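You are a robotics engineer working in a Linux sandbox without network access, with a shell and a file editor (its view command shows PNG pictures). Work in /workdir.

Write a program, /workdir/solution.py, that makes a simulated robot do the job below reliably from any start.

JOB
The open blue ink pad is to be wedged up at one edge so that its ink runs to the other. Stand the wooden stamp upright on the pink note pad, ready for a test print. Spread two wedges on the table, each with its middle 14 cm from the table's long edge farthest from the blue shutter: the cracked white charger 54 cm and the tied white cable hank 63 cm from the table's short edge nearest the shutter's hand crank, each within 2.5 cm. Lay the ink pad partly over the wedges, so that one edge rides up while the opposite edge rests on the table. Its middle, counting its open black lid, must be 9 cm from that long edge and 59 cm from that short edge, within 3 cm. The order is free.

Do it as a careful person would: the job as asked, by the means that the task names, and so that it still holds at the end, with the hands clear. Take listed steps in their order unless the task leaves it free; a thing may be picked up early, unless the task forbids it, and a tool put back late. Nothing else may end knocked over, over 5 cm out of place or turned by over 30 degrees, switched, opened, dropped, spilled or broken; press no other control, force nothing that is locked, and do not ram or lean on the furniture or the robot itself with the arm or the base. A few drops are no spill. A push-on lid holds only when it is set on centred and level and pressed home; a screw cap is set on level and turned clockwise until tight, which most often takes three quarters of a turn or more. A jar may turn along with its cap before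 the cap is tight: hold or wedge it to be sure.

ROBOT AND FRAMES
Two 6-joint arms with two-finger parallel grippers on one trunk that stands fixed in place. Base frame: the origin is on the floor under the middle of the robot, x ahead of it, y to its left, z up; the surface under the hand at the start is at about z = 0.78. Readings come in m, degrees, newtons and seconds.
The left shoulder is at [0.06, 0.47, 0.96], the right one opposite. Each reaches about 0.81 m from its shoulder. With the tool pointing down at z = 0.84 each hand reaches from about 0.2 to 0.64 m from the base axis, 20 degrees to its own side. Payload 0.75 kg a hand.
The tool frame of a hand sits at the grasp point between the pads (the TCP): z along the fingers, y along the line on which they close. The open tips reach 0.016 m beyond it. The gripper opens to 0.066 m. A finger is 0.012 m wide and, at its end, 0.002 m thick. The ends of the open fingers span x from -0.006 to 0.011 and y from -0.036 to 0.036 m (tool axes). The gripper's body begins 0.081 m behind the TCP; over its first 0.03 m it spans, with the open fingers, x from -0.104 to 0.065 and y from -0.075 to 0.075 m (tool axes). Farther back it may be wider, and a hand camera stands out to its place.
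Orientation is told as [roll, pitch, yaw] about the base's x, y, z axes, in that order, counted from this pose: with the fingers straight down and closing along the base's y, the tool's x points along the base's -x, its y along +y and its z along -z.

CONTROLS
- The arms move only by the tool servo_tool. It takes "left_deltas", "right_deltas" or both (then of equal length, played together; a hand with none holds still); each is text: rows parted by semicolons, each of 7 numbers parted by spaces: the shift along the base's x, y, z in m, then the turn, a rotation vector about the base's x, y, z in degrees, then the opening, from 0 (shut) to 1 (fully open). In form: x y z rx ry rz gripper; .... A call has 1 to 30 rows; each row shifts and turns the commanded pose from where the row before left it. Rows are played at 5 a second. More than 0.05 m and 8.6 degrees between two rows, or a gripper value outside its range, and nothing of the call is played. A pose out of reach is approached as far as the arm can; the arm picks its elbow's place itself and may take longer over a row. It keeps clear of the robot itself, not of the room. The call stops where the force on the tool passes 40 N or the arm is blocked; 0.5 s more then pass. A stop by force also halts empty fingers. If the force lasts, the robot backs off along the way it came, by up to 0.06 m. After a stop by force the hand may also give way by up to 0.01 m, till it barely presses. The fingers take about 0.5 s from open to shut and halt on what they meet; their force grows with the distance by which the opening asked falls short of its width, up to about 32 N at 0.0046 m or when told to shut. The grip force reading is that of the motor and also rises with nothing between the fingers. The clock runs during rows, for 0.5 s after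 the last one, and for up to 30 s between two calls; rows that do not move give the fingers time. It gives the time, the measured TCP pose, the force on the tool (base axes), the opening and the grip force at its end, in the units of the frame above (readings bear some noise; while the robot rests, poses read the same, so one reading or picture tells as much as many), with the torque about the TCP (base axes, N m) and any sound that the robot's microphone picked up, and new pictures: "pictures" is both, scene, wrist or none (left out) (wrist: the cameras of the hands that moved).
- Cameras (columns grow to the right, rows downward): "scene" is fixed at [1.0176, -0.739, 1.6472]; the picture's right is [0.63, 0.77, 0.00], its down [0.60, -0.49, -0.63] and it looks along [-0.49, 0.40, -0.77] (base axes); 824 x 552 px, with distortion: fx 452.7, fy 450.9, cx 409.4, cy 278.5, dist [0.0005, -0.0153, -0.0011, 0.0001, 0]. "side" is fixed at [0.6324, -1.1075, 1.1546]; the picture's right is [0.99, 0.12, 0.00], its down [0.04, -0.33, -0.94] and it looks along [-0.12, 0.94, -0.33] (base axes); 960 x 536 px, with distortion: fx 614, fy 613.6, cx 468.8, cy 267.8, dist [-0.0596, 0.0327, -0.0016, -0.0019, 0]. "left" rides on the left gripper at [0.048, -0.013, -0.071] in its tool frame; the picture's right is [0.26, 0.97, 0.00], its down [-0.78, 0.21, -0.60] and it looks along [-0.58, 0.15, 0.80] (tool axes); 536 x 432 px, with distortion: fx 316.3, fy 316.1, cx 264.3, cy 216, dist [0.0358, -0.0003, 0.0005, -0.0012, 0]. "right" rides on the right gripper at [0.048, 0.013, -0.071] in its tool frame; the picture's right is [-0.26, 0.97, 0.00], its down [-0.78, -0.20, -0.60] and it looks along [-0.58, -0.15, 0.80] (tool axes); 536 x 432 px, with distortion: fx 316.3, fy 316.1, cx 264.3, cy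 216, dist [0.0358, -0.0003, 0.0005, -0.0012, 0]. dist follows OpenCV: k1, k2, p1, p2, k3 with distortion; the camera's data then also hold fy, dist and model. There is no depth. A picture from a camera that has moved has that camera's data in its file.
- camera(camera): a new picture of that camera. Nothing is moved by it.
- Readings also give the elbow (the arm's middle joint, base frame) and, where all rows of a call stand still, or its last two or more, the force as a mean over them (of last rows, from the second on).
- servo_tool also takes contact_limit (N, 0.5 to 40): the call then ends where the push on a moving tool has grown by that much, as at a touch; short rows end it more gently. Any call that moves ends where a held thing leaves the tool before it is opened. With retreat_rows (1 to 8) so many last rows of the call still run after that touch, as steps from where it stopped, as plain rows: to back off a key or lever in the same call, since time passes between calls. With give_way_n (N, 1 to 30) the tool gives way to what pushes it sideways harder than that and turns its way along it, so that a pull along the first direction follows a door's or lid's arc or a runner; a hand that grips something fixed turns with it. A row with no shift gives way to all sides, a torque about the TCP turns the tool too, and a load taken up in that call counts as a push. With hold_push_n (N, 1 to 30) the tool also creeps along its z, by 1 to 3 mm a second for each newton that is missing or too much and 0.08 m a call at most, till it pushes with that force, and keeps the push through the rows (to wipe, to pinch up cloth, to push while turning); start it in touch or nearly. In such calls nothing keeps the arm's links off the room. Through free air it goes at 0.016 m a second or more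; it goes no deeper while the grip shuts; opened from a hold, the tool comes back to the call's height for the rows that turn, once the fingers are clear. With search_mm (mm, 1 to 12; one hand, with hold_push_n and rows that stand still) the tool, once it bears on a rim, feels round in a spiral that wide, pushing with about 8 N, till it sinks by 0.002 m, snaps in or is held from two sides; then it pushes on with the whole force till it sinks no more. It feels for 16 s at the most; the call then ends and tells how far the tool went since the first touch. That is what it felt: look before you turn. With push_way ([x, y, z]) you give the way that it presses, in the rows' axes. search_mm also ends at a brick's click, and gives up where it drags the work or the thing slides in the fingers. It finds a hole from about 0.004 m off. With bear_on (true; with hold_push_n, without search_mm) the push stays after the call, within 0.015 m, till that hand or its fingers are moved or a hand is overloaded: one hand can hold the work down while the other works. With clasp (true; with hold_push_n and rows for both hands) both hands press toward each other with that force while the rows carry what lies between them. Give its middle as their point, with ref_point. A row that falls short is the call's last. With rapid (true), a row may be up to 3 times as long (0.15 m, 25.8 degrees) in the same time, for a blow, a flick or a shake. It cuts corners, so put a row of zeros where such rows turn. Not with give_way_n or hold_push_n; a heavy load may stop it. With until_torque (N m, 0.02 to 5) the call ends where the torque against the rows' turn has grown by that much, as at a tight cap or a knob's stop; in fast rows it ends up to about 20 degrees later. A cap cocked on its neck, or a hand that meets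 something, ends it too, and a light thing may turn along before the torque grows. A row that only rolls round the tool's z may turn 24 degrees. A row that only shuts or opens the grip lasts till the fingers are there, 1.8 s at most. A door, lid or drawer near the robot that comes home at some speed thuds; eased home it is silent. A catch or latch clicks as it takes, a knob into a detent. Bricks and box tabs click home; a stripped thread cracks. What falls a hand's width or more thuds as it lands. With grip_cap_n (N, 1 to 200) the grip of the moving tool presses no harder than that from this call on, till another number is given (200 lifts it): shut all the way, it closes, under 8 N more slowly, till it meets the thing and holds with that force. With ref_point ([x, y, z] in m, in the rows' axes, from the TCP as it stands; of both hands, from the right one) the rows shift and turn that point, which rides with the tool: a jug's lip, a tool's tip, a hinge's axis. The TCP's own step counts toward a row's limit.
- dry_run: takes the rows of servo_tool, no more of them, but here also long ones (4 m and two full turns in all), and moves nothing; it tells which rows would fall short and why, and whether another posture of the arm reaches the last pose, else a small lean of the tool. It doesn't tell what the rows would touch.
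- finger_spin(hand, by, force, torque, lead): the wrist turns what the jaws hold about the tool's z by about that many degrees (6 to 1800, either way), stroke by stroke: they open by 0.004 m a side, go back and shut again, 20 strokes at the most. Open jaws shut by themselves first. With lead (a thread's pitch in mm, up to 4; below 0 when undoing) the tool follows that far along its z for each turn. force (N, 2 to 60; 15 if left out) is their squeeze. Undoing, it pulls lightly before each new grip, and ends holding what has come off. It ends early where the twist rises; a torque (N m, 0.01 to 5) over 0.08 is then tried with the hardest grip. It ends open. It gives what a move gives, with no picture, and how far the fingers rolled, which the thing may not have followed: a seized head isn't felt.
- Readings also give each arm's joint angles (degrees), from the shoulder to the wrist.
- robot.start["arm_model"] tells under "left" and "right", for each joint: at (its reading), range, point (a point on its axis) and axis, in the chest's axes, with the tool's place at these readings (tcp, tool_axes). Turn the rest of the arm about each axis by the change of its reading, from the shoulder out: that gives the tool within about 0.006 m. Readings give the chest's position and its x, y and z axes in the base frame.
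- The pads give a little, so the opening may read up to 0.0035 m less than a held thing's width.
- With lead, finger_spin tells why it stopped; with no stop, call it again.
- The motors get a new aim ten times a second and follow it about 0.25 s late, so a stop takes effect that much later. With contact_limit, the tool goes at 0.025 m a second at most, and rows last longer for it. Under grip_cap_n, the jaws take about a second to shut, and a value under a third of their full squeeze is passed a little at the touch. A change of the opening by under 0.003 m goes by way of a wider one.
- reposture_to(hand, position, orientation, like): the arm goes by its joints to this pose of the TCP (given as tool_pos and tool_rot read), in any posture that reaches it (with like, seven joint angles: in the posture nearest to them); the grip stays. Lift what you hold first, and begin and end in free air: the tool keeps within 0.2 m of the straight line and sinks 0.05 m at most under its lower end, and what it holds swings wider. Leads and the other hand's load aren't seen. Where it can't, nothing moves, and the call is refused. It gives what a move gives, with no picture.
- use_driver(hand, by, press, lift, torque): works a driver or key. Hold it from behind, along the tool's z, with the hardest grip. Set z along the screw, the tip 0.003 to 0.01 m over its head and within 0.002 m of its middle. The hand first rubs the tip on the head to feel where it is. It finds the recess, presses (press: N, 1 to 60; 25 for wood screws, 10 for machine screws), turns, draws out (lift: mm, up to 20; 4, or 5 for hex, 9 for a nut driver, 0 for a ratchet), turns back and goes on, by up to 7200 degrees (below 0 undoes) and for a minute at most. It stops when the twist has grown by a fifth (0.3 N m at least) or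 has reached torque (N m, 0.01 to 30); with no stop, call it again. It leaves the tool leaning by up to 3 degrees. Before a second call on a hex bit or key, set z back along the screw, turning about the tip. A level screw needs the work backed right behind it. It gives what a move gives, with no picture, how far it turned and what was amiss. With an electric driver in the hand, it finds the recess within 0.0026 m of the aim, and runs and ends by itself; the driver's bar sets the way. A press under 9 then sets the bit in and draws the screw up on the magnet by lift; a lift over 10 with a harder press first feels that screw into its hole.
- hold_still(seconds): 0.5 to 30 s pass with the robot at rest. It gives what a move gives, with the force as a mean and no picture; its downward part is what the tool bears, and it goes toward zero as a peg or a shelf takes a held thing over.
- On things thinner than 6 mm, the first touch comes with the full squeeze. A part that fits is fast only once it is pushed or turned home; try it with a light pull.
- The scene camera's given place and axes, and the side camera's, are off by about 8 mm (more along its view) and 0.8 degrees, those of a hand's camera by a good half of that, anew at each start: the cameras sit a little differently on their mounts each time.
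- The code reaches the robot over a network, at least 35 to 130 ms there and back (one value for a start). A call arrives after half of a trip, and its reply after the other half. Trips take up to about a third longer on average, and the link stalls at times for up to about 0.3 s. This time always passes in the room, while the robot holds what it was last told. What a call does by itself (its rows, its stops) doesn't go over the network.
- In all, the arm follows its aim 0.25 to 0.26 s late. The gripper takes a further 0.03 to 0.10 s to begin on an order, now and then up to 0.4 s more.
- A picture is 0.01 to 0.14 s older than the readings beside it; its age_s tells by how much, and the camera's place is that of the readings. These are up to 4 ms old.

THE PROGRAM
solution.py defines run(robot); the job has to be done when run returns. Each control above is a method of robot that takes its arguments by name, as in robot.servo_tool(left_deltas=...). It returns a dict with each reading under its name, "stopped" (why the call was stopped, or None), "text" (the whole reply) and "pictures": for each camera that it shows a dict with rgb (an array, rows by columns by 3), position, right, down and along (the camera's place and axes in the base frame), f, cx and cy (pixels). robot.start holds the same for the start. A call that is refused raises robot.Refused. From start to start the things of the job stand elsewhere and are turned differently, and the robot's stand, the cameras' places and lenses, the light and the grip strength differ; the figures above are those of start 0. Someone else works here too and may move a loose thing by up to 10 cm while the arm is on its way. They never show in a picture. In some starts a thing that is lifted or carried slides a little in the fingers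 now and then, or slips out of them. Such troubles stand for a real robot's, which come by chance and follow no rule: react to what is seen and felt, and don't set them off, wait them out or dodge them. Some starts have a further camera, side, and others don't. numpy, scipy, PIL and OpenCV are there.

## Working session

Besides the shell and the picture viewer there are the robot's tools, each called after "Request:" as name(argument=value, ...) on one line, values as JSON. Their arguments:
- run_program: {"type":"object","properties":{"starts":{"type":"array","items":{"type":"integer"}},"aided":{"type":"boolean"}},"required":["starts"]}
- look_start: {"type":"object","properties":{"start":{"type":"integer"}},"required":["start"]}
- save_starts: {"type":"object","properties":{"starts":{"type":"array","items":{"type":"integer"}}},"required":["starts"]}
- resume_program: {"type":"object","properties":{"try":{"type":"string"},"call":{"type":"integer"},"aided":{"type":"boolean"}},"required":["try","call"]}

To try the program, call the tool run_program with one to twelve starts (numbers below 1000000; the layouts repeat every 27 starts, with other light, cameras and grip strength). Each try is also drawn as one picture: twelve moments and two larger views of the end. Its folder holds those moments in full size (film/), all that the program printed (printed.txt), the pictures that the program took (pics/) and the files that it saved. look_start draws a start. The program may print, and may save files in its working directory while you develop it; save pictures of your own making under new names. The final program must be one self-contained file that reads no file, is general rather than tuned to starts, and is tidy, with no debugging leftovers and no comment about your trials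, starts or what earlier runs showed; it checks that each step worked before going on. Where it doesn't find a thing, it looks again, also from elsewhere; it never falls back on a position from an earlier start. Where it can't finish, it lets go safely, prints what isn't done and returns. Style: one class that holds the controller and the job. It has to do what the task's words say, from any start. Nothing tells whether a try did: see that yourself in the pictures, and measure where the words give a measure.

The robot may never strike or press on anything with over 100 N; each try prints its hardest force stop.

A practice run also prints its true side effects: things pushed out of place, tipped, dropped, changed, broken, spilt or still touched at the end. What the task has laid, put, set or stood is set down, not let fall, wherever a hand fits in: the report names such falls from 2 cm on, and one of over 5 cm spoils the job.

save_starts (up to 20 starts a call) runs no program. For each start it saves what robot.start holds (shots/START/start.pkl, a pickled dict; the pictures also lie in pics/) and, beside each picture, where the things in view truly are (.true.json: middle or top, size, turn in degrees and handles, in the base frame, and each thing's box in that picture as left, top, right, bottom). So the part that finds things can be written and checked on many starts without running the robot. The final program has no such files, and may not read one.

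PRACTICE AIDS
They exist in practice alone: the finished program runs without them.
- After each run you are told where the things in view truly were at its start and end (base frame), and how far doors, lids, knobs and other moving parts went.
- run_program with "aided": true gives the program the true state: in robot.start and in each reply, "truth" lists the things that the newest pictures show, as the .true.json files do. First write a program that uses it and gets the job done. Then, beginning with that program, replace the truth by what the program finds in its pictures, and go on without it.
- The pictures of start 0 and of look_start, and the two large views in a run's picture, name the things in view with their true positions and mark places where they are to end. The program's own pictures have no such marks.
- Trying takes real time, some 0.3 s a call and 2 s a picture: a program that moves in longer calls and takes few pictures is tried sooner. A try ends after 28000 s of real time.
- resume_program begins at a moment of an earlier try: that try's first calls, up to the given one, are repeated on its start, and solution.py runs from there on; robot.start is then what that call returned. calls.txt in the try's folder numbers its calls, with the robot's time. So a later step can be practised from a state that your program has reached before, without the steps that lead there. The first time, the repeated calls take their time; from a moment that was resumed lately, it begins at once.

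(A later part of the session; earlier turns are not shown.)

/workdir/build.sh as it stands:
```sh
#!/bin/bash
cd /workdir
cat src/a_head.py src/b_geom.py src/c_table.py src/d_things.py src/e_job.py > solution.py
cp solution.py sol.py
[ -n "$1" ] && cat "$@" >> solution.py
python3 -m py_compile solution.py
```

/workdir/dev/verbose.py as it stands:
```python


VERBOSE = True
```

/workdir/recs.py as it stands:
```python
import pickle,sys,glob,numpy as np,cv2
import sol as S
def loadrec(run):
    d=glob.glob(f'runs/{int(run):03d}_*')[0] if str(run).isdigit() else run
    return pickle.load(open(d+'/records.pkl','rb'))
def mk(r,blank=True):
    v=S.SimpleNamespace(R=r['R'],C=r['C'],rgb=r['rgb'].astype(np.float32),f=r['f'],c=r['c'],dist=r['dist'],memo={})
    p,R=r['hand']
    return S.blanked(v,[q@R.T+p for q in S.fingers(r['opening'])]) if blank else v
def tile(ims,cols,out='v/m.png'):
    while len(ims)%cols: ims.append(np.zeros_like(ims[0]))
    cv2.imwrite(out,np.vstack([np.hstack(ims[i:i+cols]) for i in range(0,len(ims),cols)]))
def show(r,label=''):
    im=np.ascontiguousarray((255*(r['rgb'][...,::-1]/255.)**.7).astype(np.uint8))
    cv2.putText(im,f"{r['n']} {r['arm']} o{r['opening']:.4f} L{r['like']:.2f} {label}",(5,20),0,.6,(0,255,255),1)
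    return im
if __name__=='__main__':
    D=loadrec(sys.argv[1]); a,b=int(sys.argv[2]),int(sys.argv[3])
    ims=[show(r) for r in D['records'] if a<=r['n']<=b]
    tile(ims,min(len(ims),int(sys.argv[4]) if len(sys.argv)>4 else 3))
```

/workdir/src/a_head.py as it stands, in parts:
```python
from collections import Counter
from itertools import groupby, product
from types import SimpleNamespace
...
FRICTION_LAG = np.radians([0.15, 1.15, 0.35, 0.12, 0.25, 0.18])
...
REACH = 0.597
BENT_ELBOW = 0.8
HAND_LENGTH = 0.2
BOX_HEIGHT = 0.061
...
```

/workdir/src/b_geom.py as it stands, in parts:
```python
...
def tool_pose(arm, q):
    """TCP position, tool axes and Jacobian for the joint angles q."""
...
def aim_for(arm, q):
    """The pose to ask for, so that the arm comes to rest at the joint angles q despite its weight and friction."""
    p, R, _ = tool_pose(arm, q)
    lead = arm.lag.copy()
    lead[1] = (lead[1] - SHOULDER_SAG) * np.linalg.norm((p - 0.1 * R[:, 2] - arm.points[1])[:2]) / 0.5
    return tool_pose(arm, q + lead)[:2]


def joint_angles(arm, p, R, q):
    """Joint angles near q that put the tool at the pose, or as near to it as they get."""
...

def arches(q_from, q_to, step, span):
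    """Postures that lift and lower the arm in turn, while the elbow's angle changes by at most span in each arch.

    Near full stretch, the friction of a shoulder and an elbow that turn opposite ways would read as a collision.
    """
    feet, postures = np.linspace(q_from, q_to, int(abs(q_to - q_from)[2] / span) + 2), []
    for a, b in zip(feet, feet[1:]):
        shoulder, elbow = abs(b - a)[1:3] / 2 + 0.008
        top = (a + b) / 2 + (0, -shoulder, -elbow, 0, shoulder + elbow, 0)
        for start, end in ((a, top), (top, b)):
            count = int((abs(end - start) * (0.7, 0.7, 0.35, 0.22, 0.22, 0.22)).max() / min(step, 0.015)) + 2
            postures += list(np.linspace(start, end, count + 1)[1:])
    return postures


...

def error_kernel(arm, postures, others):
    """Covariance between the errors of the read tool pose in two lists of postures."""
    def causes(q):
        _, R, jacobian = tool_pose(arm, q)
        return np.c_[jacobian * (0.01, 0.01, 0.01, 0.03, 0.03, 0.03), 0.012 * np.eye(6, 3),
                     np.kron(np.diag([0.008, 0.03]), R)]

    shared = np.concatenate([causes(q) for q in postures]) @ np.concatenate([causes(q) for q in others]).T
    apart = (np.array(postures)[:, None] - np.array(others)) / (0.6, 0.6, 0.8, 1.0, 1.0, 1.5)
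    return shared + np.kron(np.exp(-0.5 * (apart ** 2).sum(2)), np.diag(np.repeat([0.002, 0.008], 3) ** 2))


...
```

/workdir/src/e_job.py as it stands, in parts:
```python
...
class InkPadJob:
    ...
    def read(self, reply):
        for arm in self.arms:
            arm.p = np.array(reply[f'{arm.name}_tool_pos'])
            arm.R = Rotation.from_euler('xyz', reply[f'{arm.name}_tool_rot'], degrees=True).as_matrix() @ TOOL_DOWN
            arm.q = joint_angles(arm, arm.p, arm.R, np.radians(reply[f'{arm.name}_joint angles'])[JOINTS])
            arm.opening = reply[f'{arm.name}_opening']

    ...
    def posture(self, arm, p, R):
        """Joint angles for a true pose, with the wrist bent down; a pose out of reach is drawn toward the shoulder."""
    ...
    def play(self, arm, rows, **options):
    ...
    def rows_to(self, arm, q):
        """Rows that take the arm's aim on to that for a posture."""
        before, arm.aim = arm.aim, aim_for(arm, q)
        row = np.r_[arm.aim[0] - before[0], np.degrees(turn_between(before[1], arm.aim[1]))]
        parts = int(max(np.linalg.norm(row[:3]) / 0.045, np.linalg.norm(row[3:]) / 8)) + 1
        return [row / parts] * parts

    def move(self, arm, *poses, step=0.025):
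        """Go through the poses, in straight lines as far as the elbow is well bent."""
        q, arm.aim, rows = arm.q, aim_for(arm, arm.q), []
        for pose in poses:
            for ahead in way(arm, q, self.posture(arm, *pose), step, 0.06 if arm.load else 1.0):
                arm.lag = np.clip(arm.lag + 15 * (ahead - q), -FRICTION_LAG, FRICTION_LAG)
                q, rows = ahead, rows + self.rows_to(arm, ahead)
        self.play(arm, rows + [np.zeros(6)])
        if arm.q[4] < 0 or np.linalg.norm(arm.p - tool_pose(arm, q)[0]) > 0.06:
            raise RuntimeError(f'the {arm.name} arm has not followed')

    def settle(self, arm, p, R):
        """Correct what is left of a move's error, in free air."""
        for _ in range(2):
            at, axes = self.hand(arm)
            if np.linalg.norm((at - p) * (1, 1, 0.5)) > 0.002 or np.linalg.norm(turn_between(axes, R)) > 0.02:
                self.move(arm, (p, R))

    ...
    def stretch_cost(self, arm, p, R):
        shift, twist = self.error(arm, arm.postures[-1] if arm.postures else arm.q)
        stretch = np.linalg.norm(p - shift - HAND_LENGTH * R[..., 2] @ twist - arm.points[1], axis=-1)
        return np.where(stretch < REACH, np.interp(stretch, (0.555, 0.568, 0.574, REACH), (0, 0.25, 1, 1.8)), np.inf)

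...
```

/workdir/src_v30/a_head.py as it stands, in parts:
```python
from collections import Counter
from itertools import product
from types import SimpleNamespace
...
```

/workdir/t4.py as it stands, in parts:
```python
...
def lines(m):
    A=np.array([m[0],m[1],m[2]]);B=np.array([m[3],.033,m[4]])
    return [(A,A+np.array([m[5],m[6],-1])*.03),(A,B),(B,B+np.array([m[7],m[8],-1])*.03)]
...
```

```bash
cd /workdir && python3 - <<'E'
s=open('src/b_geom.py').read()
a=s.index("def arches("); b=s.index("def error_kernel(")
s=s[:a]+'''def straight_line(arm, q_from, q_to, step):
    """Postures that take the tool straight from one posture to another."""
    p_from, p_to = tool_pose(arm, q_from)[0], tool_pose(arm, q_to)[0]
    count = int(max(np.linalg.norm(p_to - p_from), 0.22 * abs(q_to - q_from).max()) / step) + 2
    return [joint_angles(arm, p, tool_pose(arm, q)[1], q)
            for p, q in zip(np.linspace(p_from, p_to, count)[1:], np.linspace(q_from, q_to, count)[1:])]


'''+s[b:]
open('src/b_geom.py','w').write(s)
s=open('src/a_head.py').read()
s=s.replace("from itertools import groupby, product","from itertools import product").replace("BENT_ELBOW = 0.8\n","BENT_ELBOW = 0.85\n")
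open('src/a_head.py','w').write(s)
s=open('src/e_job.py').read()
a=s.index("    def move(self, arm, *poses, step=0.025):"); b=s.index("    def settle(")
s=s[:a]+'''    def follow(self, arm, way, retries=8):
        """Go through the postures. Where the elbow is nearly straight, mere friction may read as a force stop."""
        q, arm.aim, rows = arm.q, aim_for(arm, arm.q), []
        way = [q, *way]
        for ahead in way[1:]:
            arm.lag = np.clip(arm.lag + 15 * (ahead - q), -FRICTION_LAG, FRICTION_LAG)
            q, rows = ahead, rows + self.rows_to(arm, ahead)
        try:
            self.play(arm, rows + [np.zeros(6)])
        except RuntimeError as stop:
            done = np.linalg.norm(np.array(way) - arm.q, axis=1).argmin() + 1
            if not retries or 'force' not in str(stop) or min(q[2] for q in way[:done][-4:]) > BENT_ELBOW:
                raise
            self.follow(arm, way[done:] or way[-1:], retries - 1)

    def move(self, arm, *poses, step=0.025):
        """Go through the poses in straight lines."""
        way = [arm.q]
        for pose in poses:
            way += straight_line(arm, way[-1], self.posture(arm, *pose), step)
        self.follow(arm, way[1:])
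        if arm.q[4] < 0 or np.linalg.norm(arm.p - tool_pose(arm, way[-1])[0]) > 0.06:
            raise RuntimeError(f'the {arm.name} arm has not followed')

'''+s[b:]
s=s.replace("np.interp(stretch, (0.555, 0.568, 0.574, REACH), (0, 0.25, 1, 1.8))","np.interp(stretch, (0.555, 0.568, 0.576, REACH), (0, 0.3, 1.5, 3.5))")
open('src/e_job.py','w').write(s)
E
./build.sh dev/log.py dev/verbose.py && (python3 t17.py 0 14 > /tmp/a.txt & python3 t17.py 14 27 > /tmp/b.txt; wait; cat /tmp/a.txt /tmp/b.txt | sed 's/ roll0//g; s/ sk0//g; s/lean/L/g' | grep -E "J3 [34][0-9]/|/[34][0-9] |\*|sk-?[24]|'")
```

```text
5 sta r c0.0 L0 J3 77/60 | cha l c5.4 L40 J3 42/100 | han r c4.4 L20 sk43 J3 53/52 | pad l c1.9 L0 J3 74/80 [] 4.4
9 sta r c0.0 L0 J3 91/111 | cha r c3.7 L47 roll-7 J3 73/53 | han l c4.8 L40 sk-29 J3 50/76 | pad l c1.5 L0 J3 81/80 [] 4.6
13 cha r c1.1 L21 roll-7 J3 71/56 | sta r c0.0 L7 J3 62/115 | han r c4.3 L40 sk29 J3 52/88 | pad l c1.9 L0 J3 80/76 [] 3.9
15 han r c3.0 L33 sk-14 J3 52/60 | sta r c0.0 L7 J3 67/129 | cha r c4.5 L40 roll7 J3 92/46 | pad l c1.5 L0 J3 88/80 [] 4.3
23 cha l c1.7 L27 roll-7 J3 63/81 | sta r c0.0 L0 J3 88/126 | han l c4.3 L40 sk-29 J3 53/88 | pad l c1.9 L0 J3 100/97 [] 3.9
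24 cha r c3.3 L40 J3 66/59 | han r c3.2 L40 J3 49/73 | sta r c0.0 L0 J3 75/113 | pad l c2.2 L0 J3 89/78 [] 4.1
```

Request:
resume_program(try="029_start5", call=62, aided=true)

```text
start 5: the program ran to its end; ended at 296 s after 55 calls; force stops 3, the hardest at 40 N; side effects: none; picture: runs/034_start5/film.png
truly, at the start (base frame, m): rubber stamp middle [0.504, -0.237, 0.819], turned -100.0 degrees; sticky notes middle [0.454, -0.097, 0.785], turned -173.0 degrees; cracked wall charger middle [0.571, -0.027, 0.793], turned -60.0 degrees; packing table top [0.68, 0.05, 0.78], turned -90.0 degrees; tied cable hank middle [0.568, -0.09, 0.788], turned -90.0 degrees; ink pad middle [0.5, 0.34, 0.849], turned 0.0 degrees; flap of the unsealed speaker box middle [0.5, 0.275, 0.812], turned to 0.0 degrees (shut 0.0, open 70.0); unsealed speaker box middle [0.5, 0.34, 0.811], turned 0.0 degrees; seal label middle [0.707, -0.232, 0.899], turned 94.0 degrees; seal end of the sealed speaker box marked f middle [0.711, -0.232, 0.903], turned to 90.0 degrees (shut 0.0, open 90.0); flap of the sealed speaker box marked f middle [0.708, -0.231, 0.874], turned to -0.0 degrees (shut 0.0, open 70.0); seal label middle [0.707, -0.229, 0.837], turned 97.0 degrees; seal end of the loosely sealed speaker box middle [0.707, -0.321, 0.907], turned to 22.0 degrees (shut 0.0, open 90.0); seal label middle [0.705, -0.321, 0.899], turned 95.0 degrees; flap of the sealed speaker box marked d middle [0.709, -0.23, 0.812], turned to 0.0 degrees (shut 0.0, open 70.0); flap of the loosely sealed speaker box middle [0.707, -0.322, 0.874], turned to -0.0 degrees (shut 0.0, open 70.0)
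truly, at the end (base frame, m): rubber stamp middle [0.454, -0.096, 0.829], turned -76.0 degrees; sticky notes middle [0.454, -0.097, 0.785], turned -172.0 degrees; cracked wall charger middle [0.442, 0.116, 0.793], turned -75.0 degrees; packing table top [0.68, 0.05, 0.78], turned -90.0 degrees; tied cable hank middle [0.432, 0.031, 0.788], turned -85.0 degrees; ink pad middle [0.384, 0.072, 0.802], turned 8.0 degrees; unsealed speaker box middle [0.5, 0.34, 0.811], turned 0.0 degrees; flap of the unsealed speaker box middle [0.5, 0.275, 0.812], turned to 0.0 degrees (shut 0.0, open 70.0)
truly, parts that move: flap of the unsealed speaker box turns from 0 (shut) to 70 (open) degrees: 0 at the start, 0 to 0 on the way, 0 at the end; seal end of the sealed speaker box marked f turns from 0 (shut) to 90 (open) degrees: 90 at the start, 90 to 90 on the way, 90 at the end; flap of the sealed speaker box marked f turns from 0 (shut) to 70 (open) degrees: -0 at the start, -0 to -0 on the way, -0 at the end; seal end of the loosely sealed speaker box turns from 0 (shut) to 90 (open) degrees: 22 at the start, 22 to 22 on the way, 22 at the end; flap of the sealed speaker box marked d turns from 0 (shut) to 70 (open) degrees: 0 at the start, 0 to 0 on the way, 0 at the end; flap of the loosely sealed speaker box turns from 0 (shut) to 70 (open) degrees: -0 at the start, -0 to -0 on the way, -0 at the end; curled stray label end turns from 0 (shut) to 90 (open) degrees: -64 at the start, -64 to -64 on the way, -64 at the end; second strip of backing paper turns from 0 (shut) to 100 (open) degrees: -4 at the start, -4 to -4 on the way, -4 at the end
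  [13] STOP stopped in row 4 (left hand): the force on the tool passed its limit at 40 N (the readings are from after the stop); the commanded pose is
  [14] STOP stopped in row 3 (left hand): the force on the tool passed its limit at 40 N (the readings are from after the stop); the commanded pose is
  [16] STOP stopped in row 4 (left hand): the force on the tool passed its limit at 40 N (the readings are from after the stop); the commanded pose is
The job is done.
cpu 39 s, robot 291 s, calls 54
SCORE charger 2,-4 z13 t0 y-165 | hank -8,1 z8 t0 y5 | stamp 0,1 z49 t0 y-76 | pad -6,2 z22 t15 y8
```

```bash
cd /workdir && grep -v survey runs/034_start5/log.txt | cut -c1-170 | head -24
```

```text
[3 166s]     move left [-282.   87.  910.] err [2. 1. 4.] [ 0.2 -0.3 -0.3] q [44. 26. 81. -0. 73.  2.] want [44. 26. 82. -0. 72.  2.] F [3.7, -2.6, 6.6] o 0.0659
[5 171s]     move left [-205.   86.  936.] err [-2.  2. -3.] [0.1 0.1 0.1] q [38. 39. 56.  1. 86.  2.] want [38. 39. 55.  1. 87.  2.] F [-22.9, 16.6, -6.0] o 0.0659
[6 172s]   spot hand charger 0.86/0.88 -20 -39 13 r0 p0 y-152 | err -2 -0 -0 y1 tilt0 loc 1.00
[6 172s] pick charger left skew 0 lean 48 roll 15 [ 33.  68.  37.  23.  31. -49.]
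[7 179s]     move left [-64.  35. 842.] err [ 0. -2.  1.] [-0.  -0.3 -0.2] q [ 31.  50.  66.  37.  22. -66.] want [ 31.  50.  67.  37.  22. -66.] F [-3.5, 1.9, 5.0] o 0.0
[8 180s]   spot hand charger 0.68/0.69 -15 -40 13 r0 p0 y-151 | err 3 -1 -0 y2 tilt0 loc -1.00
[9 183s]     move left [-43.   7. 832.] err [0. 2. 0.] [ 0.2  0.4 -0.1] q [ 32.  58.  52.  26.  27. -52.] want [ 32.  58.  52.  26.  26. -52.] F [-26.0, 15.3, 4.3] o 0.06
[10 184s]     move left [-43.   7. 832.] err [ 0. -1.  0.] [-0.3 -0.1  0.1] q [ 32.  58.  52.  26.  26. -52.] want [ 32.  58.  52.  26.  26. -52.] F [1.4, -0.3, 5.8] o 0.
[11 188s]     move left [-26. -12. 809.] err [-0.  0. -1.] [ 0.3  0.1 -0.1] q [ 33.  69.  35.  20.  32. -46.] want [ 33.  69.  35.  21.  32. -46.] F [-27.9, 17.7, 5.8] o 
[11 188s]   descend empty x1 from [-17.  18.  24.] err [-0.  0. -1.] [ 0.3  0.1 -0.1] F [-27.9, 17.7, 5.8]
  [13] STOP stopped in row 4 (left hand): the force on the tool passed its limit at 40 N (the readings are from after the stop); the commanded pose is now the measured on
  [14] STOP stopped in row 3 (left hand): the force on the tool passed its limit at 40 N (the readings are from after the stop); the commanded pose is now the measured on
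[15 194s]     move left [-26. -14. 830.] err [-0. -2.  4.] [-0.3 -0.3 -0.1] q [ 33.  66.  35.  20.  34. -45.] want [ 33.  67.  35.  19.  34. -44.] F [-31.2, 19.4, 1.8] o 
[15 194s]   held 0.0525
  [16] STOP stopped in row 4 (left hand): the force on the tool passed its limit at 40 N (the readings are from after the stop); the commanded pose is now the measured on
[17 199s]     move left [-241.   98.  828.] err [ 1. -3.  2.] [-0.1 -0.3 -0.3] q [  32.   26.  117.  111.   21. -150.] want [  32.   26.  118.  112.   21. -151.] F [1.9, 
[18 200s] put charger -237 70 13 r0 p0 y-163 
[19 202s]     move left [-241.   98.  822.] err [ 1. -1.  3.] [-0.1 -0.5  0.2] q [  32.   27.  118.  115.   21. -154.] want [  32.   27.  118.  114.   22. -153.] F [2.3, 
[20 203s]     move left [-241.   98.  822.] err [-1.  1. -2.] [ 0.2  0.1 -0.1] q [  32.   27.  118.  114.   22. -153.] want [  32.   27.  118.  114.   22. -153.] F [0.5, 
[21 206s]     move left [-241.   98.  807.] err [ 2. -1.  7.] [-1.1 -0.3  0.5] q [  32.   29.  118.  120.   23. -159.] want [  32.   29.  118.  119.   23. -159.] F [-7.7,
[22 207s]     move left [-241.   98.  807.] err [ 2. -2.  7.] [-0.6 -0.4  0.2] q [  32.   29.  117.  119.   23. -158.] want [  32.   29.  118.  119.   23. -159.] F [-10.8
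[23 208s]     move left [-241.   98.  807.] err [ 2. -2.  7.] [-0.8 -0.   0.2] q [  32.   29.  117.  118.   23. -157.] want [  32.   29.  118.  119.   23. -159.] F [-10.4
[23 208s]   descend charger x3 from [-1.  1. 13.] err [ 2. -2.  7.] [-0.8 -0.   0.2] F [-10.4, 4.2, 19.5]
[24 209s]   let go from 0.0525 F [-1.2, 1.8, 5.7]
```

```bash
cd /workdir && ls runs/019_start18 runs/034_start5; grep -l "left the tool\|left the fingers" runs/*/printed.txt runs/*/log.txt 2>/dev/null | cut -d/ -f2 | sort -u | tr '\n' ' '; echo; cat dev/drop.py; ls runs | cut -c1-3 | uniq -c | awk '{printf "%s:%s ",$2,$1}'
```

```text
runs/019_start18:
calls.txt
film
film.png
log.txt
pics
printed.txt
records.pkl
solution.py

runs/034_start5:
calls.txt
film
film.png
log.txt
pics
printed.txt
records.pkl
solution.py
010_start7 011_start7 012_start1 017_start22 019_start18 020_start18 023_start1 024_start12 024_start13 024_start3 025_start13 


class Dev(Dev):
    """Lets things go on the way, to practise the recovery."""
    DROPS = None

    def let_go(self, arm, opening):
        if getattr(self, 'fake', False):
            opening, self.fake = arm.order, False
        super().let_go(arm, opening)

    def travel(self, arm, p, R):
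        if self.DROPS is None:
            self.DROPS = dict(PLAN[int(1e4 * abs(self.robot.start['left_tool_pos'][0])) % len(PLAN)])
            print('plan', self.DROPS)
        name = arm.load and arm.load.name
        if name not in self.DROPS:
            return super().travel(arm, p, R)
        share, lean = self.DROPS.pop(name)
        way = self.route(arm, p, R)
        a, b = way[0], way[-2]
        mid = a[0] + share * (b[0] - a[0]), turn(share * turn_between(a[1], b[1])) @ a[1]
        self.move(arm, a, mid)
        if lean:
            self.move(arm, (mid[0], turn(lean * (mid[1] @ arm.load.R)[:, 0]) @ mid[1]))
        self.grip(arm, 0.03 if name == 'pad' else FULL_OPENING)
        self.robot.camera(camera='scene')
        t = self.robot.truth[_NAMES[name][0]]
        print('DROPPED', name, share, np.round(1000 * (np.array(t['centre']) - self.centre)), 'tilt', t['tilt'], 'yaw', t['yaw'])
        arm.opening, real = 0.0, arm.opening
        self.fake = True
        raise RuntimeError('forced drop')


PLAN = [dict(pad=(0.15, 0), stamp=(0.4, 0.6)), dict(pad=(0.3, 0), stamp=(0.2, -0.6)), dict(pad=(0.45, 0), stamp=(0.7, 0.6)),
        dict(pad=(0.6, 0), stamp=(0.5, -0.6)), dict(pad=(0.8, 0), stamp=(0.9, 0.6))]
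PLAN = [dict(pad=(0.22, 0)), dict(pad=(0.3, 0)), dict(pad=(0.37, 0))]
003:1 004:1 005:1 006:1 007:1 008:1 009:1 010:1 011:2 012:4 013:2 014:2 015:4 016:8 017:12 018:3 019:2 020:3 021:5 022:1 023:4 024:6 025:5 026:1 027:1 028:2 029:4 030:1 031:1 032:8 033:1 034:1 
```

```bash
cd /workdir && for r in 017_start22 019_start18 020_start18 023_start1 024_start12 024_start13 024_start3 025_start13; do echo "== $r $(grep -c DROPPED runs/$r/log.txt) forced"; grep -B1 -A6 "STOP.*left the tool" runs/$r/log.txt | grep -v "^Looking\|let go\|STOP\|^--" | cut -c1-125 | head -9; grep SCORE runs/$r/log.txt; done
```

```text
== 017_start22 0 forced
[40 104s]   held 0.0185
[44 114s]     move right [-354. -378. 1020.] err [ 2.  3. 20.] [ 1.7 -0.2 -0.2] q [ 41. -26. 119.  -1.  86.  21.] want [ 42. 
[46 116s] survey pad -262 199 69 r0 p0 y1 | err -1 -1 -0 y1 tilt0; stamp -105 -275 39 r0 p0 y53 | err -1 -1 -0 y-1 tilt0; han
[50 131s]   spot hand hank 0.82/0.82 -117 -79 8 r0 p0 y-176 | err 1 -1 -0 y-179 tilt0 loc 0.92
[50 131s] pick hank right skew 0 lean 13 roll 0 [ 51.  57.  49. -13.  67.  56.]
SCORE charger 4,8 z13 t0 y-84 | hank -8,0 z8 t0 y5 | stamp 1,2 z49 t0 y91 | pad -4,1 z23 t15 y8
== 019_start18 0 forced
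[125 286s]   held 0.0021
[131 298s]   spot hand charger 0.52/0.77 -234 74 13 r0 p0 y-171 | err -2 -1 -0 y-1 tilt0 loc 0.91
[131 298s]   spot hand hank 0.10/0.64 -251 -38 8 r0 p0 y-160 | err -9 -25 -0 y-166 tilt0 loc 0.91
[133 302s]   spot hand pad 0.70/0.86 -292 19 22 r0 p-15 y9 | err -1 -0 1 y0 tilt14 loc 0.89
[133 302s] pick pad right skew 0 lean 15 roll -15 [ 58.  46.  65.  -9.  61. -36.]
[143 321s]   held 0.0034
cpu 77 s, robot 322 s, calls 144
SCORE charger 12,7 z13 t0 y-170 | hank 1,8 z8 t0 y4 | stamp 2,-2 z49 t0 y-118 | pad -4,-4 z19 t10 y8
SCORE charger 12,7 z13 t0 y-170 | hank 1,8 z8 t0 y4 | stamp 2,-2 z49 t0 y-118 | pad -4,-4 z19 t10 y8
== 020_start18 0 forced
[14 40s]   held 0.0512
[18 52s]     move right [-407. -277. 1020.] err [ 3.  3. 23.] [-0.6 -2.2  0.5] q [ 40. -27. 119.   2.  87.  13.] want [ 38. -
[20 53s]   spot scene charger 0.92/0.92 -36 -67 13 r0 p0 y142 | err -0 -0 -0 y1 tilt0 
[21 62s]     move right [-113. -161.  936.] err [ -2.  -0. -18.] [-0.7  1.7  0.3] q [28. 39. 59.  5. 85. -0.] want [28. 37. 5
[22 63s]   spot hand charger 0.81/0.87 -38 -68 13 r0 p0 y141 | err -2 -1 -0 y-0 tilt0 loc 0.90
[33 91s]   held 0.0479
[37 103s]     move right [-407. -277. 1020.] err [ 2. -1. 20.] [ 1.7 -0.   0. ] q [ 37. -27. 120.   5.  87.  11.] want [ 39. 
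[39 104s]   spot scene charger 0.92/0.92 -94 -22 13 r0 p0 y148 | err -1 -1 -0 y1 tilt0 
[40 113s]     move right [-138. -120.  936.] err [  0.   3. -17.] [-1.   1.3 -0.1] q [33. 39. 57.  4. 86.  1.] want [33. 37. 
SCORE charger 5,5 z13 t0 y-173 | hank -5,-3 z8 t0 y6 | stamp 0,-1 z49 t0 y-118 | pad -6,2 z21 t14 y8
== 023_start1 2 forced
[134 343s]   descend empty x1 from [-0.  0. 22.] err [ 1. -2.  3.] [-0.1 -0.3 -0.1] F [11.6, -3.3, 12.7]
[140 356s]     move left [-453.  318. 1020.] err [ 4. -2. 20.] [ 1.7 -1.4  0.4] q [ 41. -24. 118.   1.  88.  16.] want [ 40. 
[142 357s] survey pad -179 238 69 r0 p0 y-1 | err -3 1 -0 y0 tilt0 undone ['pad']
[144 367s]   spot hand charger 0.67/0.85 -236 72 13 r0 p0 y-86 | err -2 0 -0 y0 tilt0 loc 0.88
[144 367s]   spot hand hank 0.69/0.69 -250 -19 8 r0 p0 y6 | err 0 -2 -0 y0 tilt0 loc 0.88
SCORE charger 9,2 z13 t0 y-84 | hank -9,-1 z8 t0 y11 | stamp 3,-1 z49 t0 y45 | pad -5,-2 z22 t15 y8
== 024_start12 2 forced
[50 147s]   held 0.0450
[53 154s]     move left [-177.   78.  965.] err [-11.   9.  -6.] [0.3 0.8 0.3] q [ 40.  51.  30.   5. 117.   4.] want [ 40.  
[56 160s]   spot hand charger 0.57/0.66 -178 83 13 r0 p0 y-37 | err -1 -2 -0 y-0 tilt0 loc 0.96
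[58 165s] survey pad -257 187 69 r0 p0 y-0 | err -0 3 -0 y-0 tilt0; stamp -116 -383 39 r0 p0 y146 | err -4 -1 -0 y173 tilt0; 
[62 179s]   spot hand charger 0.64/0.74 -180 85 13 r0 p0 y-37 | err -3 -0 -0 y0 tilt0 loc 0.96
SCORE charger 10,-1 z13 t0 y-84 | hank -7,-27 z8 t0 y26 | stamp -2,2 z49 t0 y-60 | pad -3,3 z22 t15 y7
== 024_start13 2 forced
[38 103s]   held 0.0461
[44 118s]   spot hand charger 0.84/0.84 -238 66 13 r0 p0 y142 | err -2 -2 -0 y-1 tilt0 loc 0.94
[46 123s] survey pad -181 242 69 r0 p0 y0 | err -1 -1 -0 y0 tilt0; stamp -31 -316 39 r0 p0 y-86 | err -0 1 -0 y178 tilt0; han
[48 133s]   spot hand notes 1.00/1.00 -257 -253 5 r0 p0 y-119 | err -0 -3 -0 y90 tilt0 loc 0.92
[50 138s]   spot hand stamp 0.88/0.95 -32 -319 39 r0 p0 y-83 | err -1 -2 -0 y-179 tilt0 loc 0.94
[184 479s]   descend empty x1 from [-6. -1. 34.] err [ 1.  2. -1.] [-0.  -0.   0.3] F [3.1, -4.9, 5.2]
[191 494s]   spot hand charger 0.66/0.79 -233 57 13 r-0 p0 y140 | err -2 -1 -0 y-1 tilt0 loc 0.92
[193 499s]   spot scene pad -0.26/-0.26 None 
[195 511s]   spot hand pad 0.77/0.82 -142 127 -10 r9 p15 y0 | err 9 -4 -52 y-5 tilt29 loc 0.90
SCORE charger 9,-12 z13 t0 y-219 | hank -4,0 z8 t0 y2 | stamp 1,4 z49 t0 y148 | pad 154,123 z38 t25 y4
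== 024_start3 2 forced
[163 398s]   held 0.0175
[169 412s]   spot hand hank 0.75/0.77 -259 -2 8 r0 p0 y39 | err 0 -1 -0 y1 tilt0 loc 0.89
[171 417s] survey pad -181 325 69 r0 p0 y0 | err -1 0 -0 y0 tilt0; stamp -299 -103 49 r0 p0 y-135 | err 1 -2 -0 y0 tilt0; han
[175 434s]   spot hand hank 0.71/0.73 -259 -2 8 r0 p0 y-141 | err -0 -1 -0 y-179 tilt0 loc 0.88
[175 434s] pick hank left skew 0 lean 7 roll 0 [ 57.  34.  93.  -6.  55. -81.]
SCORE charger 6,1 z13 t0 y-84 | hank -9,-3 z8 t1 y186 | stamp 0,1 z49 t0 y-97 | pad -5,3 z23 t16 y3
== 025_start13 1 forced
[15 40s]   held 0.0466
[21 50s]   spot hand charger 0.76/0.81 -133 -74 13 r0 p0 y32 | err -2 -1 -0 y0 tilt0 loc 0.96
[23 54s]   spot hand charger 0.91/0.91 -133 -74 13 r-0 p0 y32 | err -2 -1 -0 y-0 tilt0 loc 0.96
[25 61s] survey pad -181 242 69 r0 p0 y0 | err -1 -1 -0 y0 tilt0; stamp -31 -316 39 r0 p0 y-86 | err -0 1 -0 y178 tilt0; char
[29 81s]   spot hand charger 0.91/0.91 -133 -74 13 r-0 p0 y32 | err -2 -1 -0 y-0 tilt0 loc 0.96
[36 96s]   held 0.0463
[40 108s]     move right [-401. -322. 1020.] err [ 2.  2. 20.] [-0.3 -2.2 -0.2] q [ 45. -25. 118.  -5.  85.  17.] want [ 43. 
[42 114s]     move left [-255.   51.  936.] err [ -2.   1. -14.] [ 0.5  0.2 -0.4] q [54. 38. 59. -0. 83.  2.] want [53. 38. 5
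[43 115s]   spot hand charger 0.89/0.89 -155 -28 13 r0 p0 y50 | err -2 -0 -0 y-0 tilt0 loc 0.84
SCORE charger 6,4 z13 t0 y-264 | hank -8,1 z8 t0 y5 | stamp 0,0 z49 t0 y151 | pad -4,5 z22 t16 y-173
```

```bash
cd /workdir && ./build.sh dev/log.py dev/drop.py && grep -v "survey\|  move" runs/025_start12/log.txt | cut -c1-150 | tail -22
```

```text
[114 346s]   spot hand notes 0.47/0.79 -266 -431 5 r0 p0 y120 | err 0 -3 -0 y-1 tilt0 loc 0.86
[114 346s] put stamp -266 -430 49 r0 p0 y122 
[116 350s]   descend stamp x1 from [-0.  2. 16.] err [ 1. -0.  2.] [ 0.1 -0.2  0. ] F [2.9, 1.4, 14.9]
[117 351s]   let go from 0.0262 F [5.2, 2.1, 0.7]
[122 359s]   spot hand stamp 0.89/0.89 -265 -429 49 r0 p0 y-51 | err 1 -1 -0 y8 tilt0 loc 0.90
[126 376s]   spot hand charger 0.48/0.65 -234 68 13 r0 p0 y-83 | err 0 -4 -0 y2 tilt0 loc 0.89
[126 376s]   spot hand hank 0.67/0.67 -248 -21 8 r0 p0 y-173 | err 1 -2 -0 y-178 tilt0 loc 0.89
[128 381s]   spot hand pad 0.91/0.96 -259 185 69 r0 p0 y1 | err -2 0 -0 y1 tilt0 loc 0.96
[128 381s] pick pad left skew 0 lean 0 roll 0 [ 30.  21. 101.   2.  56. -62.]
[130 390s]   spot hand pad 0.46/0.78 -259 185 69 r0 p0 y1 | err -2 -0 -0 y1 tilt0 loc 0.93
[133 396s]   descend empty x1 from [-1.  1. 25.] err [ 1. -1.  4.] [-0.1 -0.3 -0.3] F [4.2, -1.4, 16.8]
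[136 400s]   held 0.0021
DROPPED pad 0.37 [-267.  108.  842.] tilt 24 yaw 7.0
Looking again, because forced drop.
[139 403s]   let go from 0.0000 F None
[143 411s]   spot hand pad 0.61/0.79 -262 106 8 r0 p0 y6 | err 8 -9 -54 y-1 tilt24 loc 0.94
[145 418s]   spot scene pad 0.76/0.76 -284 133 39 r26 p0 y9 | err -14 18 -23 y2 tilt24 
[147 428s]   spot hand pad 0.51/0.72 -264 108 18 r4 p5 y5 | err 6 -7 -44 y-2 tilt24 loc 0.94
[149 433s]   spot hand pad 0.59/0.79 -262 107 8 r0 p0 y4 | err 8 -8 -54 y-3 tilt24 loc 0.92
Not done: pad.
cpu 143 s, robot 440 s, calls 150
SCORE charger 6,1 z13 t0 y-85 | hank -9,1 z8 t0 y5 | stamp 0,0 z49 t0 y-59 | pad 20,95 z62 t24 y7
```

Request:
run_program(starts=[12,39,41], aided=true)

```text
start 12: the program ran to its end; ended at 259 s after 101 calls; force stops 0; side effects: none; picture: runs/035_start12/film.png
truly, at the start (base frame, m): rubber stamp middle [0.518, -0.332, 0.819], turned -27.0 degrees; sticky notes middle [0.364, -0.378, 0.785], turned 121.0 degrees; cracked wall charger middle [0.401, -0.144, 0.793], turned -118.0 degrees; packing table top [0.63, 0.05, 0.78], turned -90.0 degrees; tied cable hank middle [0.539, -0.122, 0.788], turned -90.0 degrees; ink pad middle [0.373, 0.235, 0.849], turned 0.0 degrees; flap of the unsealed speaker box middle [0.371, 0.185, 0.812], turned to 0.0 degrees (shut 0.0, open 70.0); unsealed speaker box middle [0.371, 0.25, 0.811], turned 0.0 degrees; seal label middle [0.657, -0.232, 0.899], turned 94.0 degrees; seal end of the sealed speaker box marked f middle [0.661, -0.232, 0.903], turned to 90.0 degrees (shut 0.0, open 90.0); flap of the sealed speaker box marked f middle [0.658, -0.231, 0.874], turned to -0.0 degrees (shut 0.0, open 70.0); seal end of the loosely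 sealed speaker box middle [0.657, -0.321, 0.907], turned to 22.0 degrees (shut 0.0, open 90.0); seal label middle [0.655, -0.321, 0.899], turned 95.0 degrees; curled stray label middle [0.588, 0.078, 0.78], turned 115.0 degrees; curled stray label end middle [0.594, 0.081, 0.784], turned to -64.0 degrees (shut 0.0, open 90.0); seal label middle [0.657, -0.229, 0.837], turned 97.0 degrees
truly, at the end (base frame, m): rubber stamp middle [0.363, -0.378, 0.829], turned -59.0 degrees; sticky notes middle [0.364, -0.378, 0.785], turned 121.0 degrees; cracked wall charger middle [0.397, 0.124, 0.793], turned -173.0 degrees; packing table top [0.63, 0.05, 0.78], turned -90.0 degrees; tied cable hank middle [0.38, 0.03, 0.788], turned -82.0 degrees; ink pad middle [0.359, 0.162, 0.841], turned 9.0 degrees; unsealed speaker box middle [0.371, 0.25, 0.811], turned 0.0 degrees; flap of the unsealed speaker box middle [0.371, 0.185, 0.812], turned to -0.0 degrees (shut 0.0, open 70.0); seal end of the loosely sealed speaker box middle [0.657, -0.321, 0.907], turned to 22.0 degrees (shut 0.0, open 90.0); seal label middle [0.655, -0.321, 0.899], turned 95.0 degrees; flap of the loosely sealed speaker box middle [0.657, -0.322, 0.874], turned to -0.0 degrees (shut 0.0, open 70.0)
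truly, parts that move: flap of the unsealed speaker box turns from 0 (shut) to 70 (open) degrees: 0 at the start, 0 to 0 on the way, -0 at the end; seal end of the sealed speaker box marked f turns from 0 (shut) to 90 (open) degrees: 90 at the start, 90 to 90 on the way, 90 at the end; flap of the sealed speaker box marked f turns from 0 (shut) to 70 (open) degrees: -0 at the start, -0 to -0 on the way, -0 at the end; seal end of the loosely sealed speaker box turns from 0 (shut) to 90 (open) degrees: 22 at the start, 22 to 22 on the way, 22 at the end; curled stray label end turns from 0 (shut) to 90 (open) degrees: -64 at the start, -64 to -64 on the way, -64 at the end; flap of the loosely sealed speaker box turns from 0 (shut) to 70 (open) degrees: -0 at the start, -0 to -0 on the way, -0 at the end; flap of the sealed speaker box marked d turns from 0 (shut) to 70 (open) degrees: 0 at the start, 0 to 0 on the way, 0 at the end; second strip of backing paper turns from 0 (shut) to 100 (open) degrees: -4 at the start, -4 to -4 on the way, -4 at the end
plan {'pad': (0.37, 0)}
DROPPED pad 0.37 [-268.  105.  841.] tilt 23 yaw 9.0
Looking again, because forced drop.
Not done: pad.
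cpu 84 s, robot 259 s, calls 100
SCORE charger 7,4 z13 t0 y-263 | hank -10,0 z8 t0 y8 | stamp -1,0 z49 t0 y-59 | pad 19,92 z61 t23 y9

start 39: the program ran to its end; ended at 384 s after 147 calls; force stops 0; side effects: none; picture: runs/035_start39/film.png
truly, at the start (base frame, m): rubber stamp middle [0.518, -0.332, 0.819], turned -27.0 degrees; sticky notes middle [0.364, -0.378, 0.785], turned 121.0 degrees; cracked wall charger middle [0.401, -0.144, 0.793], turned -118.0 degrees; packing table top [0.63, 0.05, 0.78], turned -90.0 degrees; tied cable hank middle [0.539, -0.122, 0.788], turned -90.0 degrees; ink pad middle [0.373, 0.235, 0.849], turned 0.0 degrees; seal end of the loosely sealed speaker box middle [0.657, -0.321, 0.907], turned to 22.0 degrees (shut 0.0, open 90.0); seal label middle [0.655, -0.321, 0.899], turned 95.0 degrees; seal label middle [0.657, -0.232, 0.899], turned 94.0 degrees; seal end of the sealed speaker box marked f middle [0.661, -0.232, 0.903], turned to 90.0 degrees (shut 0.0, open 90.0); flap of the loosely sealed speaker box middle [0.657, -0.322, 0.874], turned to -0.0 degrees (shut 0.0, open 70.0); flap of the sealed speaker box marked f middle [0.658, -0.231, 0.874], turned to -0.0 degrees (shut 0.0, open 70.0); seal label middle [0.657, -0.319, 0.837], turned 96.0 degrees; flap of the unsealed speaker box middle [0.371, 0.185, 0.812], turned to 0.0 degrees (shut 0.0, open 70.0); seal label middle [0.657, -0.229, 0.837], turned 97.0 degrees; flap of the sealed speaker box marked e middle [0.658, -0.316, 0.812], turned to 0.0 degrees (shut 0.0, open 70.0)
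truly, at the end (base frame, m): rubber stamp middle [0.364, -0.379, 0.829], turned -59.0 degrees; sticky notes middle [0.364, -0.378, 0.785], turned 121.0 degrees; cracked wall charger middle [0.399, 0.121, 0.793], turned -174.0 degrees; packing table top [0.63, 0.05, 0.78], turned -90.0 degrees; tied cable hank middle [0.381, 0.029, 0.788], turned -82.0 degrees; ink pad middle [0.342, 0.074, 0.804], turned -176.0 degrees; unsealed speaker box middle [0.371, 0.25, 0.811], turned 0.0 degrees; flap of the unsealed speaker box middle [0.371, 0.185, 0.812], turned to 0.0 degrees (shut 0.0, open 70.0); seal end of the loosely sealed speaker box middle [0.657, -0.321, 0.907], turned to 22.0 degrees (shut 0.0, open 90.0); seal label middle [0.655, -0.321, 0.899], turned 95.0 degrees; flap of the loosely sealed speaker box middle [0.657, -0.322, 0.874], turned to -0.0 degrees (shut 0.0, open 70.0)
truly, parts that move: seal end of the loosely sealed speaker box turns from 0 (shut) to 90 (open) degrees: 22 at the start, 22 to 22 on the way, 22 at the end; seal end of the sealed speaker box marked f turns from 0 (shut) to 90 (open) degrees: 90 at the start, 90 to 90 on the way, 90 at the end; flap of the loosely sealed speaker box turns from 0 (shut) to 70 (open) degrees: -0 at the start, -0 to -0 on the way, -0 at the end; flap of the sealed speaker box marked f turns from 0 (shut) to 70 (open) degrees: -0 at the start, -0 to -0 on the way, -0 at the end; flap of the unsealed speaker box turns from 0 (shut) to 70 (open) degrees: 0 at the start, 0 to 0 on the way, 0 at the end; flap of the sealed speaker box marked e turns from 0 (shut) to 70 (open) degrees: 0 at the start, 0 to 0 on the way, 0 at the end; curled stray label end turns from 0 (shut) to 90 (open) degrees: -64 at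 the start, -64 to -64 on the way, -64 at the end; second strip of backing paper turns from 0 (shut) to 100 (open) degrees: -4 at the start, -4 to -4 on the way, -4 at the end
plan {'pad': (0.3, 0)}
DROPPED pad 0.3 [-266.  135.  849.] tilt 29 yaw 3.0
Looking again, because forced drop.
The job is done.
cpu 119 s, robot 378 s, calls 146
SCORE charger 9,1 z13 t0 y-264 | hank -9,-1 z8 t0 y8 | stamp 0,-1 z49 t0 y-59 | pad 2,4 z24 t17 y-176

start 41: the program ran to its end; ended at 431 s after 171 calls; force stops 0; side effects: none; picture: runs/035_start41/film.png
truly, at the start (base frame, m): rubber stamp middle [0.492, -0.348, 0.819], turned 8.0 degrees; sticky notes middle [0.35, -0.3, 0.785], turned 167.0 degrees; cracked wall charger middle [0.473, -0.168, 0.793], turned 6.0 degrees; packing table top [0.58, 0.05, 0.78], turned -90.0 degrees; tied cable hank middle [0.369, -0.102, 0.788], turned -90.0 degrees; ink pad middle [0.439, 0.25, 0.849], turned 0.0 degrees; flap of the unsealed speaker box middle [0.439, 0.185, 0.812], turned to 0.0 degrees (shut 0.0, open 70.0); seal label middle [0.607, -0.232, 0.899], turned 94.0 degrees; seal end of the sealed speaker box marked f middle [0.611, -0.232, 0.903], turned to 90.0 degrees (shut 0.0, open 90.0); seal end of the loosely sealed speaker box middle [0.607, -0.321, 0.907], turned to 22.0 degrees (shut 0.0, open 90.0); seal label middle [0.605, -0.321, 0.899], turned 95.0 degrees; flap of the sealed speaker box marked f middle [0.608, -0.231, 0.874], turned to -0.0 degrees (shut 0.0, open 70.0); flap of the loosely sealed speaker box middle [0.607, -0.322, 0.874], turned to -0.0 degrees (shut 0.0, open 70.0); unsealed speaker box middle [0.439, 0.25, 0.811], turned 0.0 degrees; seal label middle [0.607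, -0.229, 0.837], turned 97.0 degrees; seal label middle [0.607, -0.319, 0.837], turned 96.0 degrees
truly, at the end (base frame, m): rubber stamp middle [0.349, -0.302, 0.829], turned -15.0 degrees; sticky notes middle [0.35, -0.3, 0.785], turned 167.0 degrees; cracked wall charger middle [0.343, 0.126, 0.793], turned 5.0 degrees; packing table top [0.58, 0.05, 0.78], turned -90.0 degrees; tied cable hank middle [0.331, 0.03, 0.788], turned -83.0 degrees; ink pad middle [0.282, 0.073, 0.802], turned -172.0 degrees; unsealed speaker box middle [0.439, 0.25, 0.811], turned 0.0 degrees; flap of the unsealed speaker box middle [0.439, 0.185, 0.812], turned to 0.0 degrees (shut 0.0, open 70.0); seal end of the loosely sealed speaker box middle [0.607, -0.321, 0.907], turned to 22.0 degrees (shut 0.0, open 90.0); seal label middle [0.605, -0.321, 0.899], turned 95.0 degrees; flap of the loosely sealed speaker box middle [0.607, -0.322, 0.874], turned to -0.0 degrees (shut 0.0, open 70.0); seal label middle [0.607, -0.232, 0.899], turned 94.0 degrees; seal end of the sealed speaker box marked f middle [0.611, -0.232, 0.903], turned to 90.0 degrees (shut 0.0, open 90.0); flap of the sealed speaker box marked f middle [0.608, -0.231, 0.874], turned to -0.0 degrees (shut 0.0, open 70.0); seal label middle [0.607, -0.319, 0.837], turned 96.0 degrees; flap of the sealed speaker box marked e middle [0.608, -0.316, 0.812], turned to 0.0 degrees (shut 0.0, open 70.0)
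truly, parts that move: flap of the unsealed speaker box turns from 0 (shut) to 70 (open) degrees: 0 at the start, 0 to 0 on the way, 0 at the end; seal end of the sealed speaker box marked f turns from 0 (shut) to 90 (open) degrees: 90 at the start, 90 to 90 on the way, 90 at the end; seal end of the loosely sealed speaker box turns from 0 (shut) to 90 (open) degrees: 22 at the start, 22 to 22 on the way, 22 at the end; flap of the sealed speaker box marked f turns from 0 (shut) to 70 (open) degrees: -0 at the start, -0 to -0 on the way, -0 at the end; flap of the loosely sealed speaker box turns from 0 (shut) to 70 (open) degrees: -0 at the start, -0 to -0 on the way, -0 at the end; curled stray label end turns from 0 (shut) to 90 (open) degrees: -64 at the start, -64 to -64 on the way, -64 at the end; second strip of backing paper turns from 0 (shut) to 100 (open) degrees: -4 at the start, -4 to -4 on the way, -4 at the end; end of the label in the tenth column of the first  turns from 0 (shut) to 90 (open) degrees: -0 at the start, -0 to -0 on the way, -0 at the end
plan {'pad': (0.3, 0)}
DROPPED pad 0.3 [-182.  133.  853.] tilt 22 yaw 5.0
Looking again, because forced drop.
The job is done.
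cpu 132 s, robot 425 s, calls 170
SCORE charger 3,6 z13 t0 y-85 | hank -9,0 z8 t0 y7 | stamp -1,-2 z49 t0 y-15 | pad -8,3 z22 t15 y-172
```

```bash
cd /workdir && grep -v "survey\|  move" runs/035_start12/log.txt | cut -c1-130 | tail -9; for r in 39 41; do echo; grep -A14 DROPPED runs/035_start$r/log.txt | grep -v "survey\|  move\|let go\|^Looking" | cut -c1-130; done; cat t33.py | head -40
```

```text
[87 214s]   let go from 0.0000 F None
[91 221s]   spot hand pad 0.54/0.74 -264 97 12 r0 p4 y7 | err 7 -15 -49 y-2 tilt23 loc 1.00
[93 227s]   spot hand pad 0.67/0.84 -269 110 32 r9 p-14 y10 | err 2 -2 -29 y1 tilt23 loc 1.00
[95 235s]   spot scene pad 0.75/0.75 -286 130 39 r26 p-0 y12 | err -15 18 -22 y3 tilt23 
[97 245s]   spot hand pad 0.51/0.70 -263 102 13 r-0 p4 y6 | err 8 -10 -48 y-3 tilt23 loc 1.00
[99 252s]   spot hand pad 0.58/0.78 -267 106 18 r6 p-3 y9 | err 4 -6 -43 y-0 tilt23 loc 1.00
Not done: pad.
cpu 84 s, robot 259 s, calls 100
SCORE charger 7,4 z13 t0 y-263 | hank -10,0 z8 t0 y8 | stamp -1,0 z49 t0 y-59 | pad 19,92 z61 t23 y9

DROPPED pad 0.3 [-266.  135.  849.] tilt 29 yaw 3.0
[93 233s]   spot hand pad 0.70/0.86 -269 131 70 r29 p-1 y3 | err -2 1 1 y-0 tilt30 loc 1.00
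[95 240s]   spot hand pad 0.81/0.90 -269 131 70 r29 p-1 y3 | err -2 1 1 y-0 tilt30 loc 1.00
[101 263s]   spot hand pad 0.82/0.91 -269 131 70 r29 p-1 y3 | err -2 1 1 y-0 tilt30 loc 1.00
[101 263s] pick pad left skew 0 lean 29 roll 1 [ 57.  28.  94. -13.  82. -28.]
[103 272s]   spot hand pad 0.57/0.81 -269 132 70 r29 p-1 y3 | err -2 2 1 y0 tilt30 loc 1.00
[106 278s]   descend empty x1 from [  1. -13.  23.] err [ 1. -0.  0.] [-0.2 -0.1  0.1] F [1.0, -2.8, 6.1]
[109 283s]   held 0.0022
[111 287s] put pad -110 50 8 r0 p0 y0 
[114 293s]   descend pad x1 from [-0.  1. 13.] err [ 1. -1.  5.] [-0.2 -0.3 -0. ] F [0.8, -2.0, 14.4]
[120 303s]   spot hand pad 0.95/0.98 -110 50 8 r-0 p0 y0 | err -1 1 -0 y0 tilt0 loc 1.00

DROPPED pad 0.3 [-182.  133.  853.] tilt 22 yaw 5.0
[91 222s]   spot hand pad 0.43/0.61 -172 51 38 r9 p22 y-11 | err 10 8 9 y-14 tilt17 loc 1.00
[93 228s]   spot hand pad 0.82/0.93 -183 44 29 r17 p1 y3 | err -1 1 -0 y0 tilt17 loc 1.00
[95 236s]   spot scene hank 0.73/0.74 -250 -37 8 r0 p0 y-35 | err -1 -1 -0 y0 tilt0 
[97 247s]   spot hand hank 0.81/0.82 -248 -38 8 r0 p0 y148 | err 1 -2 -0 y-177 tilt0 loc 1.00
[101 256s]   spot hand pad 0.92/0.97 -183 44 29 r17 p1 y3 | err -1 1 -0 y0 tilt17 loc 1.00
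[101 256s] pick pad left skew 0 lean 17 roll -1 [ 55.  41.  75.  -7.  80. -31.]
[103 264s]   spot hand pad 0.68/0.87 -182 44 29 r17 p1 y3 | err -0 1 -0 y-0 tilt17 loc 1.00
[106 270s]   descend empty x1 from [ 0. -7. 24.] err [ 2. -1.  5.] [-0.2 -0.5 -0. ] F [8.5, -15.5, 14.0]
[109 274s]   held 0.0024
[111 277s] put pad -110 -0 8 r0 p0 y0 
[115 283s]   descend pad x1 from [ 1. -1. 15.] err [ 1.  0. -0.] [ 0.  -0.   0.1] F [-0.1, -1.1, 5.6]
import recs,glob,os,numpy as np
N={'charger':'cracked wall charger','hank':'tied cable hank','stamp':'rubber stamp','notes':'sticky notes','pad':'ink pad'}
SH=np.array([[.06,.47],[.06,-.47]])
for run in sorted(glob.glob('runs/01[5-9]_*')+glob.glob('runs/02*_*')):
    if not os.path.exists(run+'/records.pkl'): continue
    R=recs.loadrec(run)['records']; last={}; held=set()
    log=open(run+'/log.txt').read() if os.path.exists(run+'/log.txt') else ''
    for r in R:
        if r['load']: held.add(r['load']['name'])
        for k,n in N.items():
            t=r['truth'].get(n)
            if not t: continue
            c=np.array(t['centre'][:2])
            if k in last and k not in held and np.linalg.norm(c-last[k][0])>.015:
                near=[l for l in log.split('\n') if l.startswith('Looking again') and k in l and ('moved' in l or 'not where' in l)]
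                if near: print(run[5:],r['n'],k,last[k][0],'->',c,'d %.3f'%np.linalg.norm(c-last[k][0]),'turn %.0f'%(t['yaw']-last[k][1]),'shoulder %.3f -> %.3f'%tuple(np.linalg.norm(SH-x,axis=1).min() for x in (last[k][0],c)),'base %.3f'%np.linalg.norm(c)); held.add(k)
            last[k]=c,t['yaw']
```

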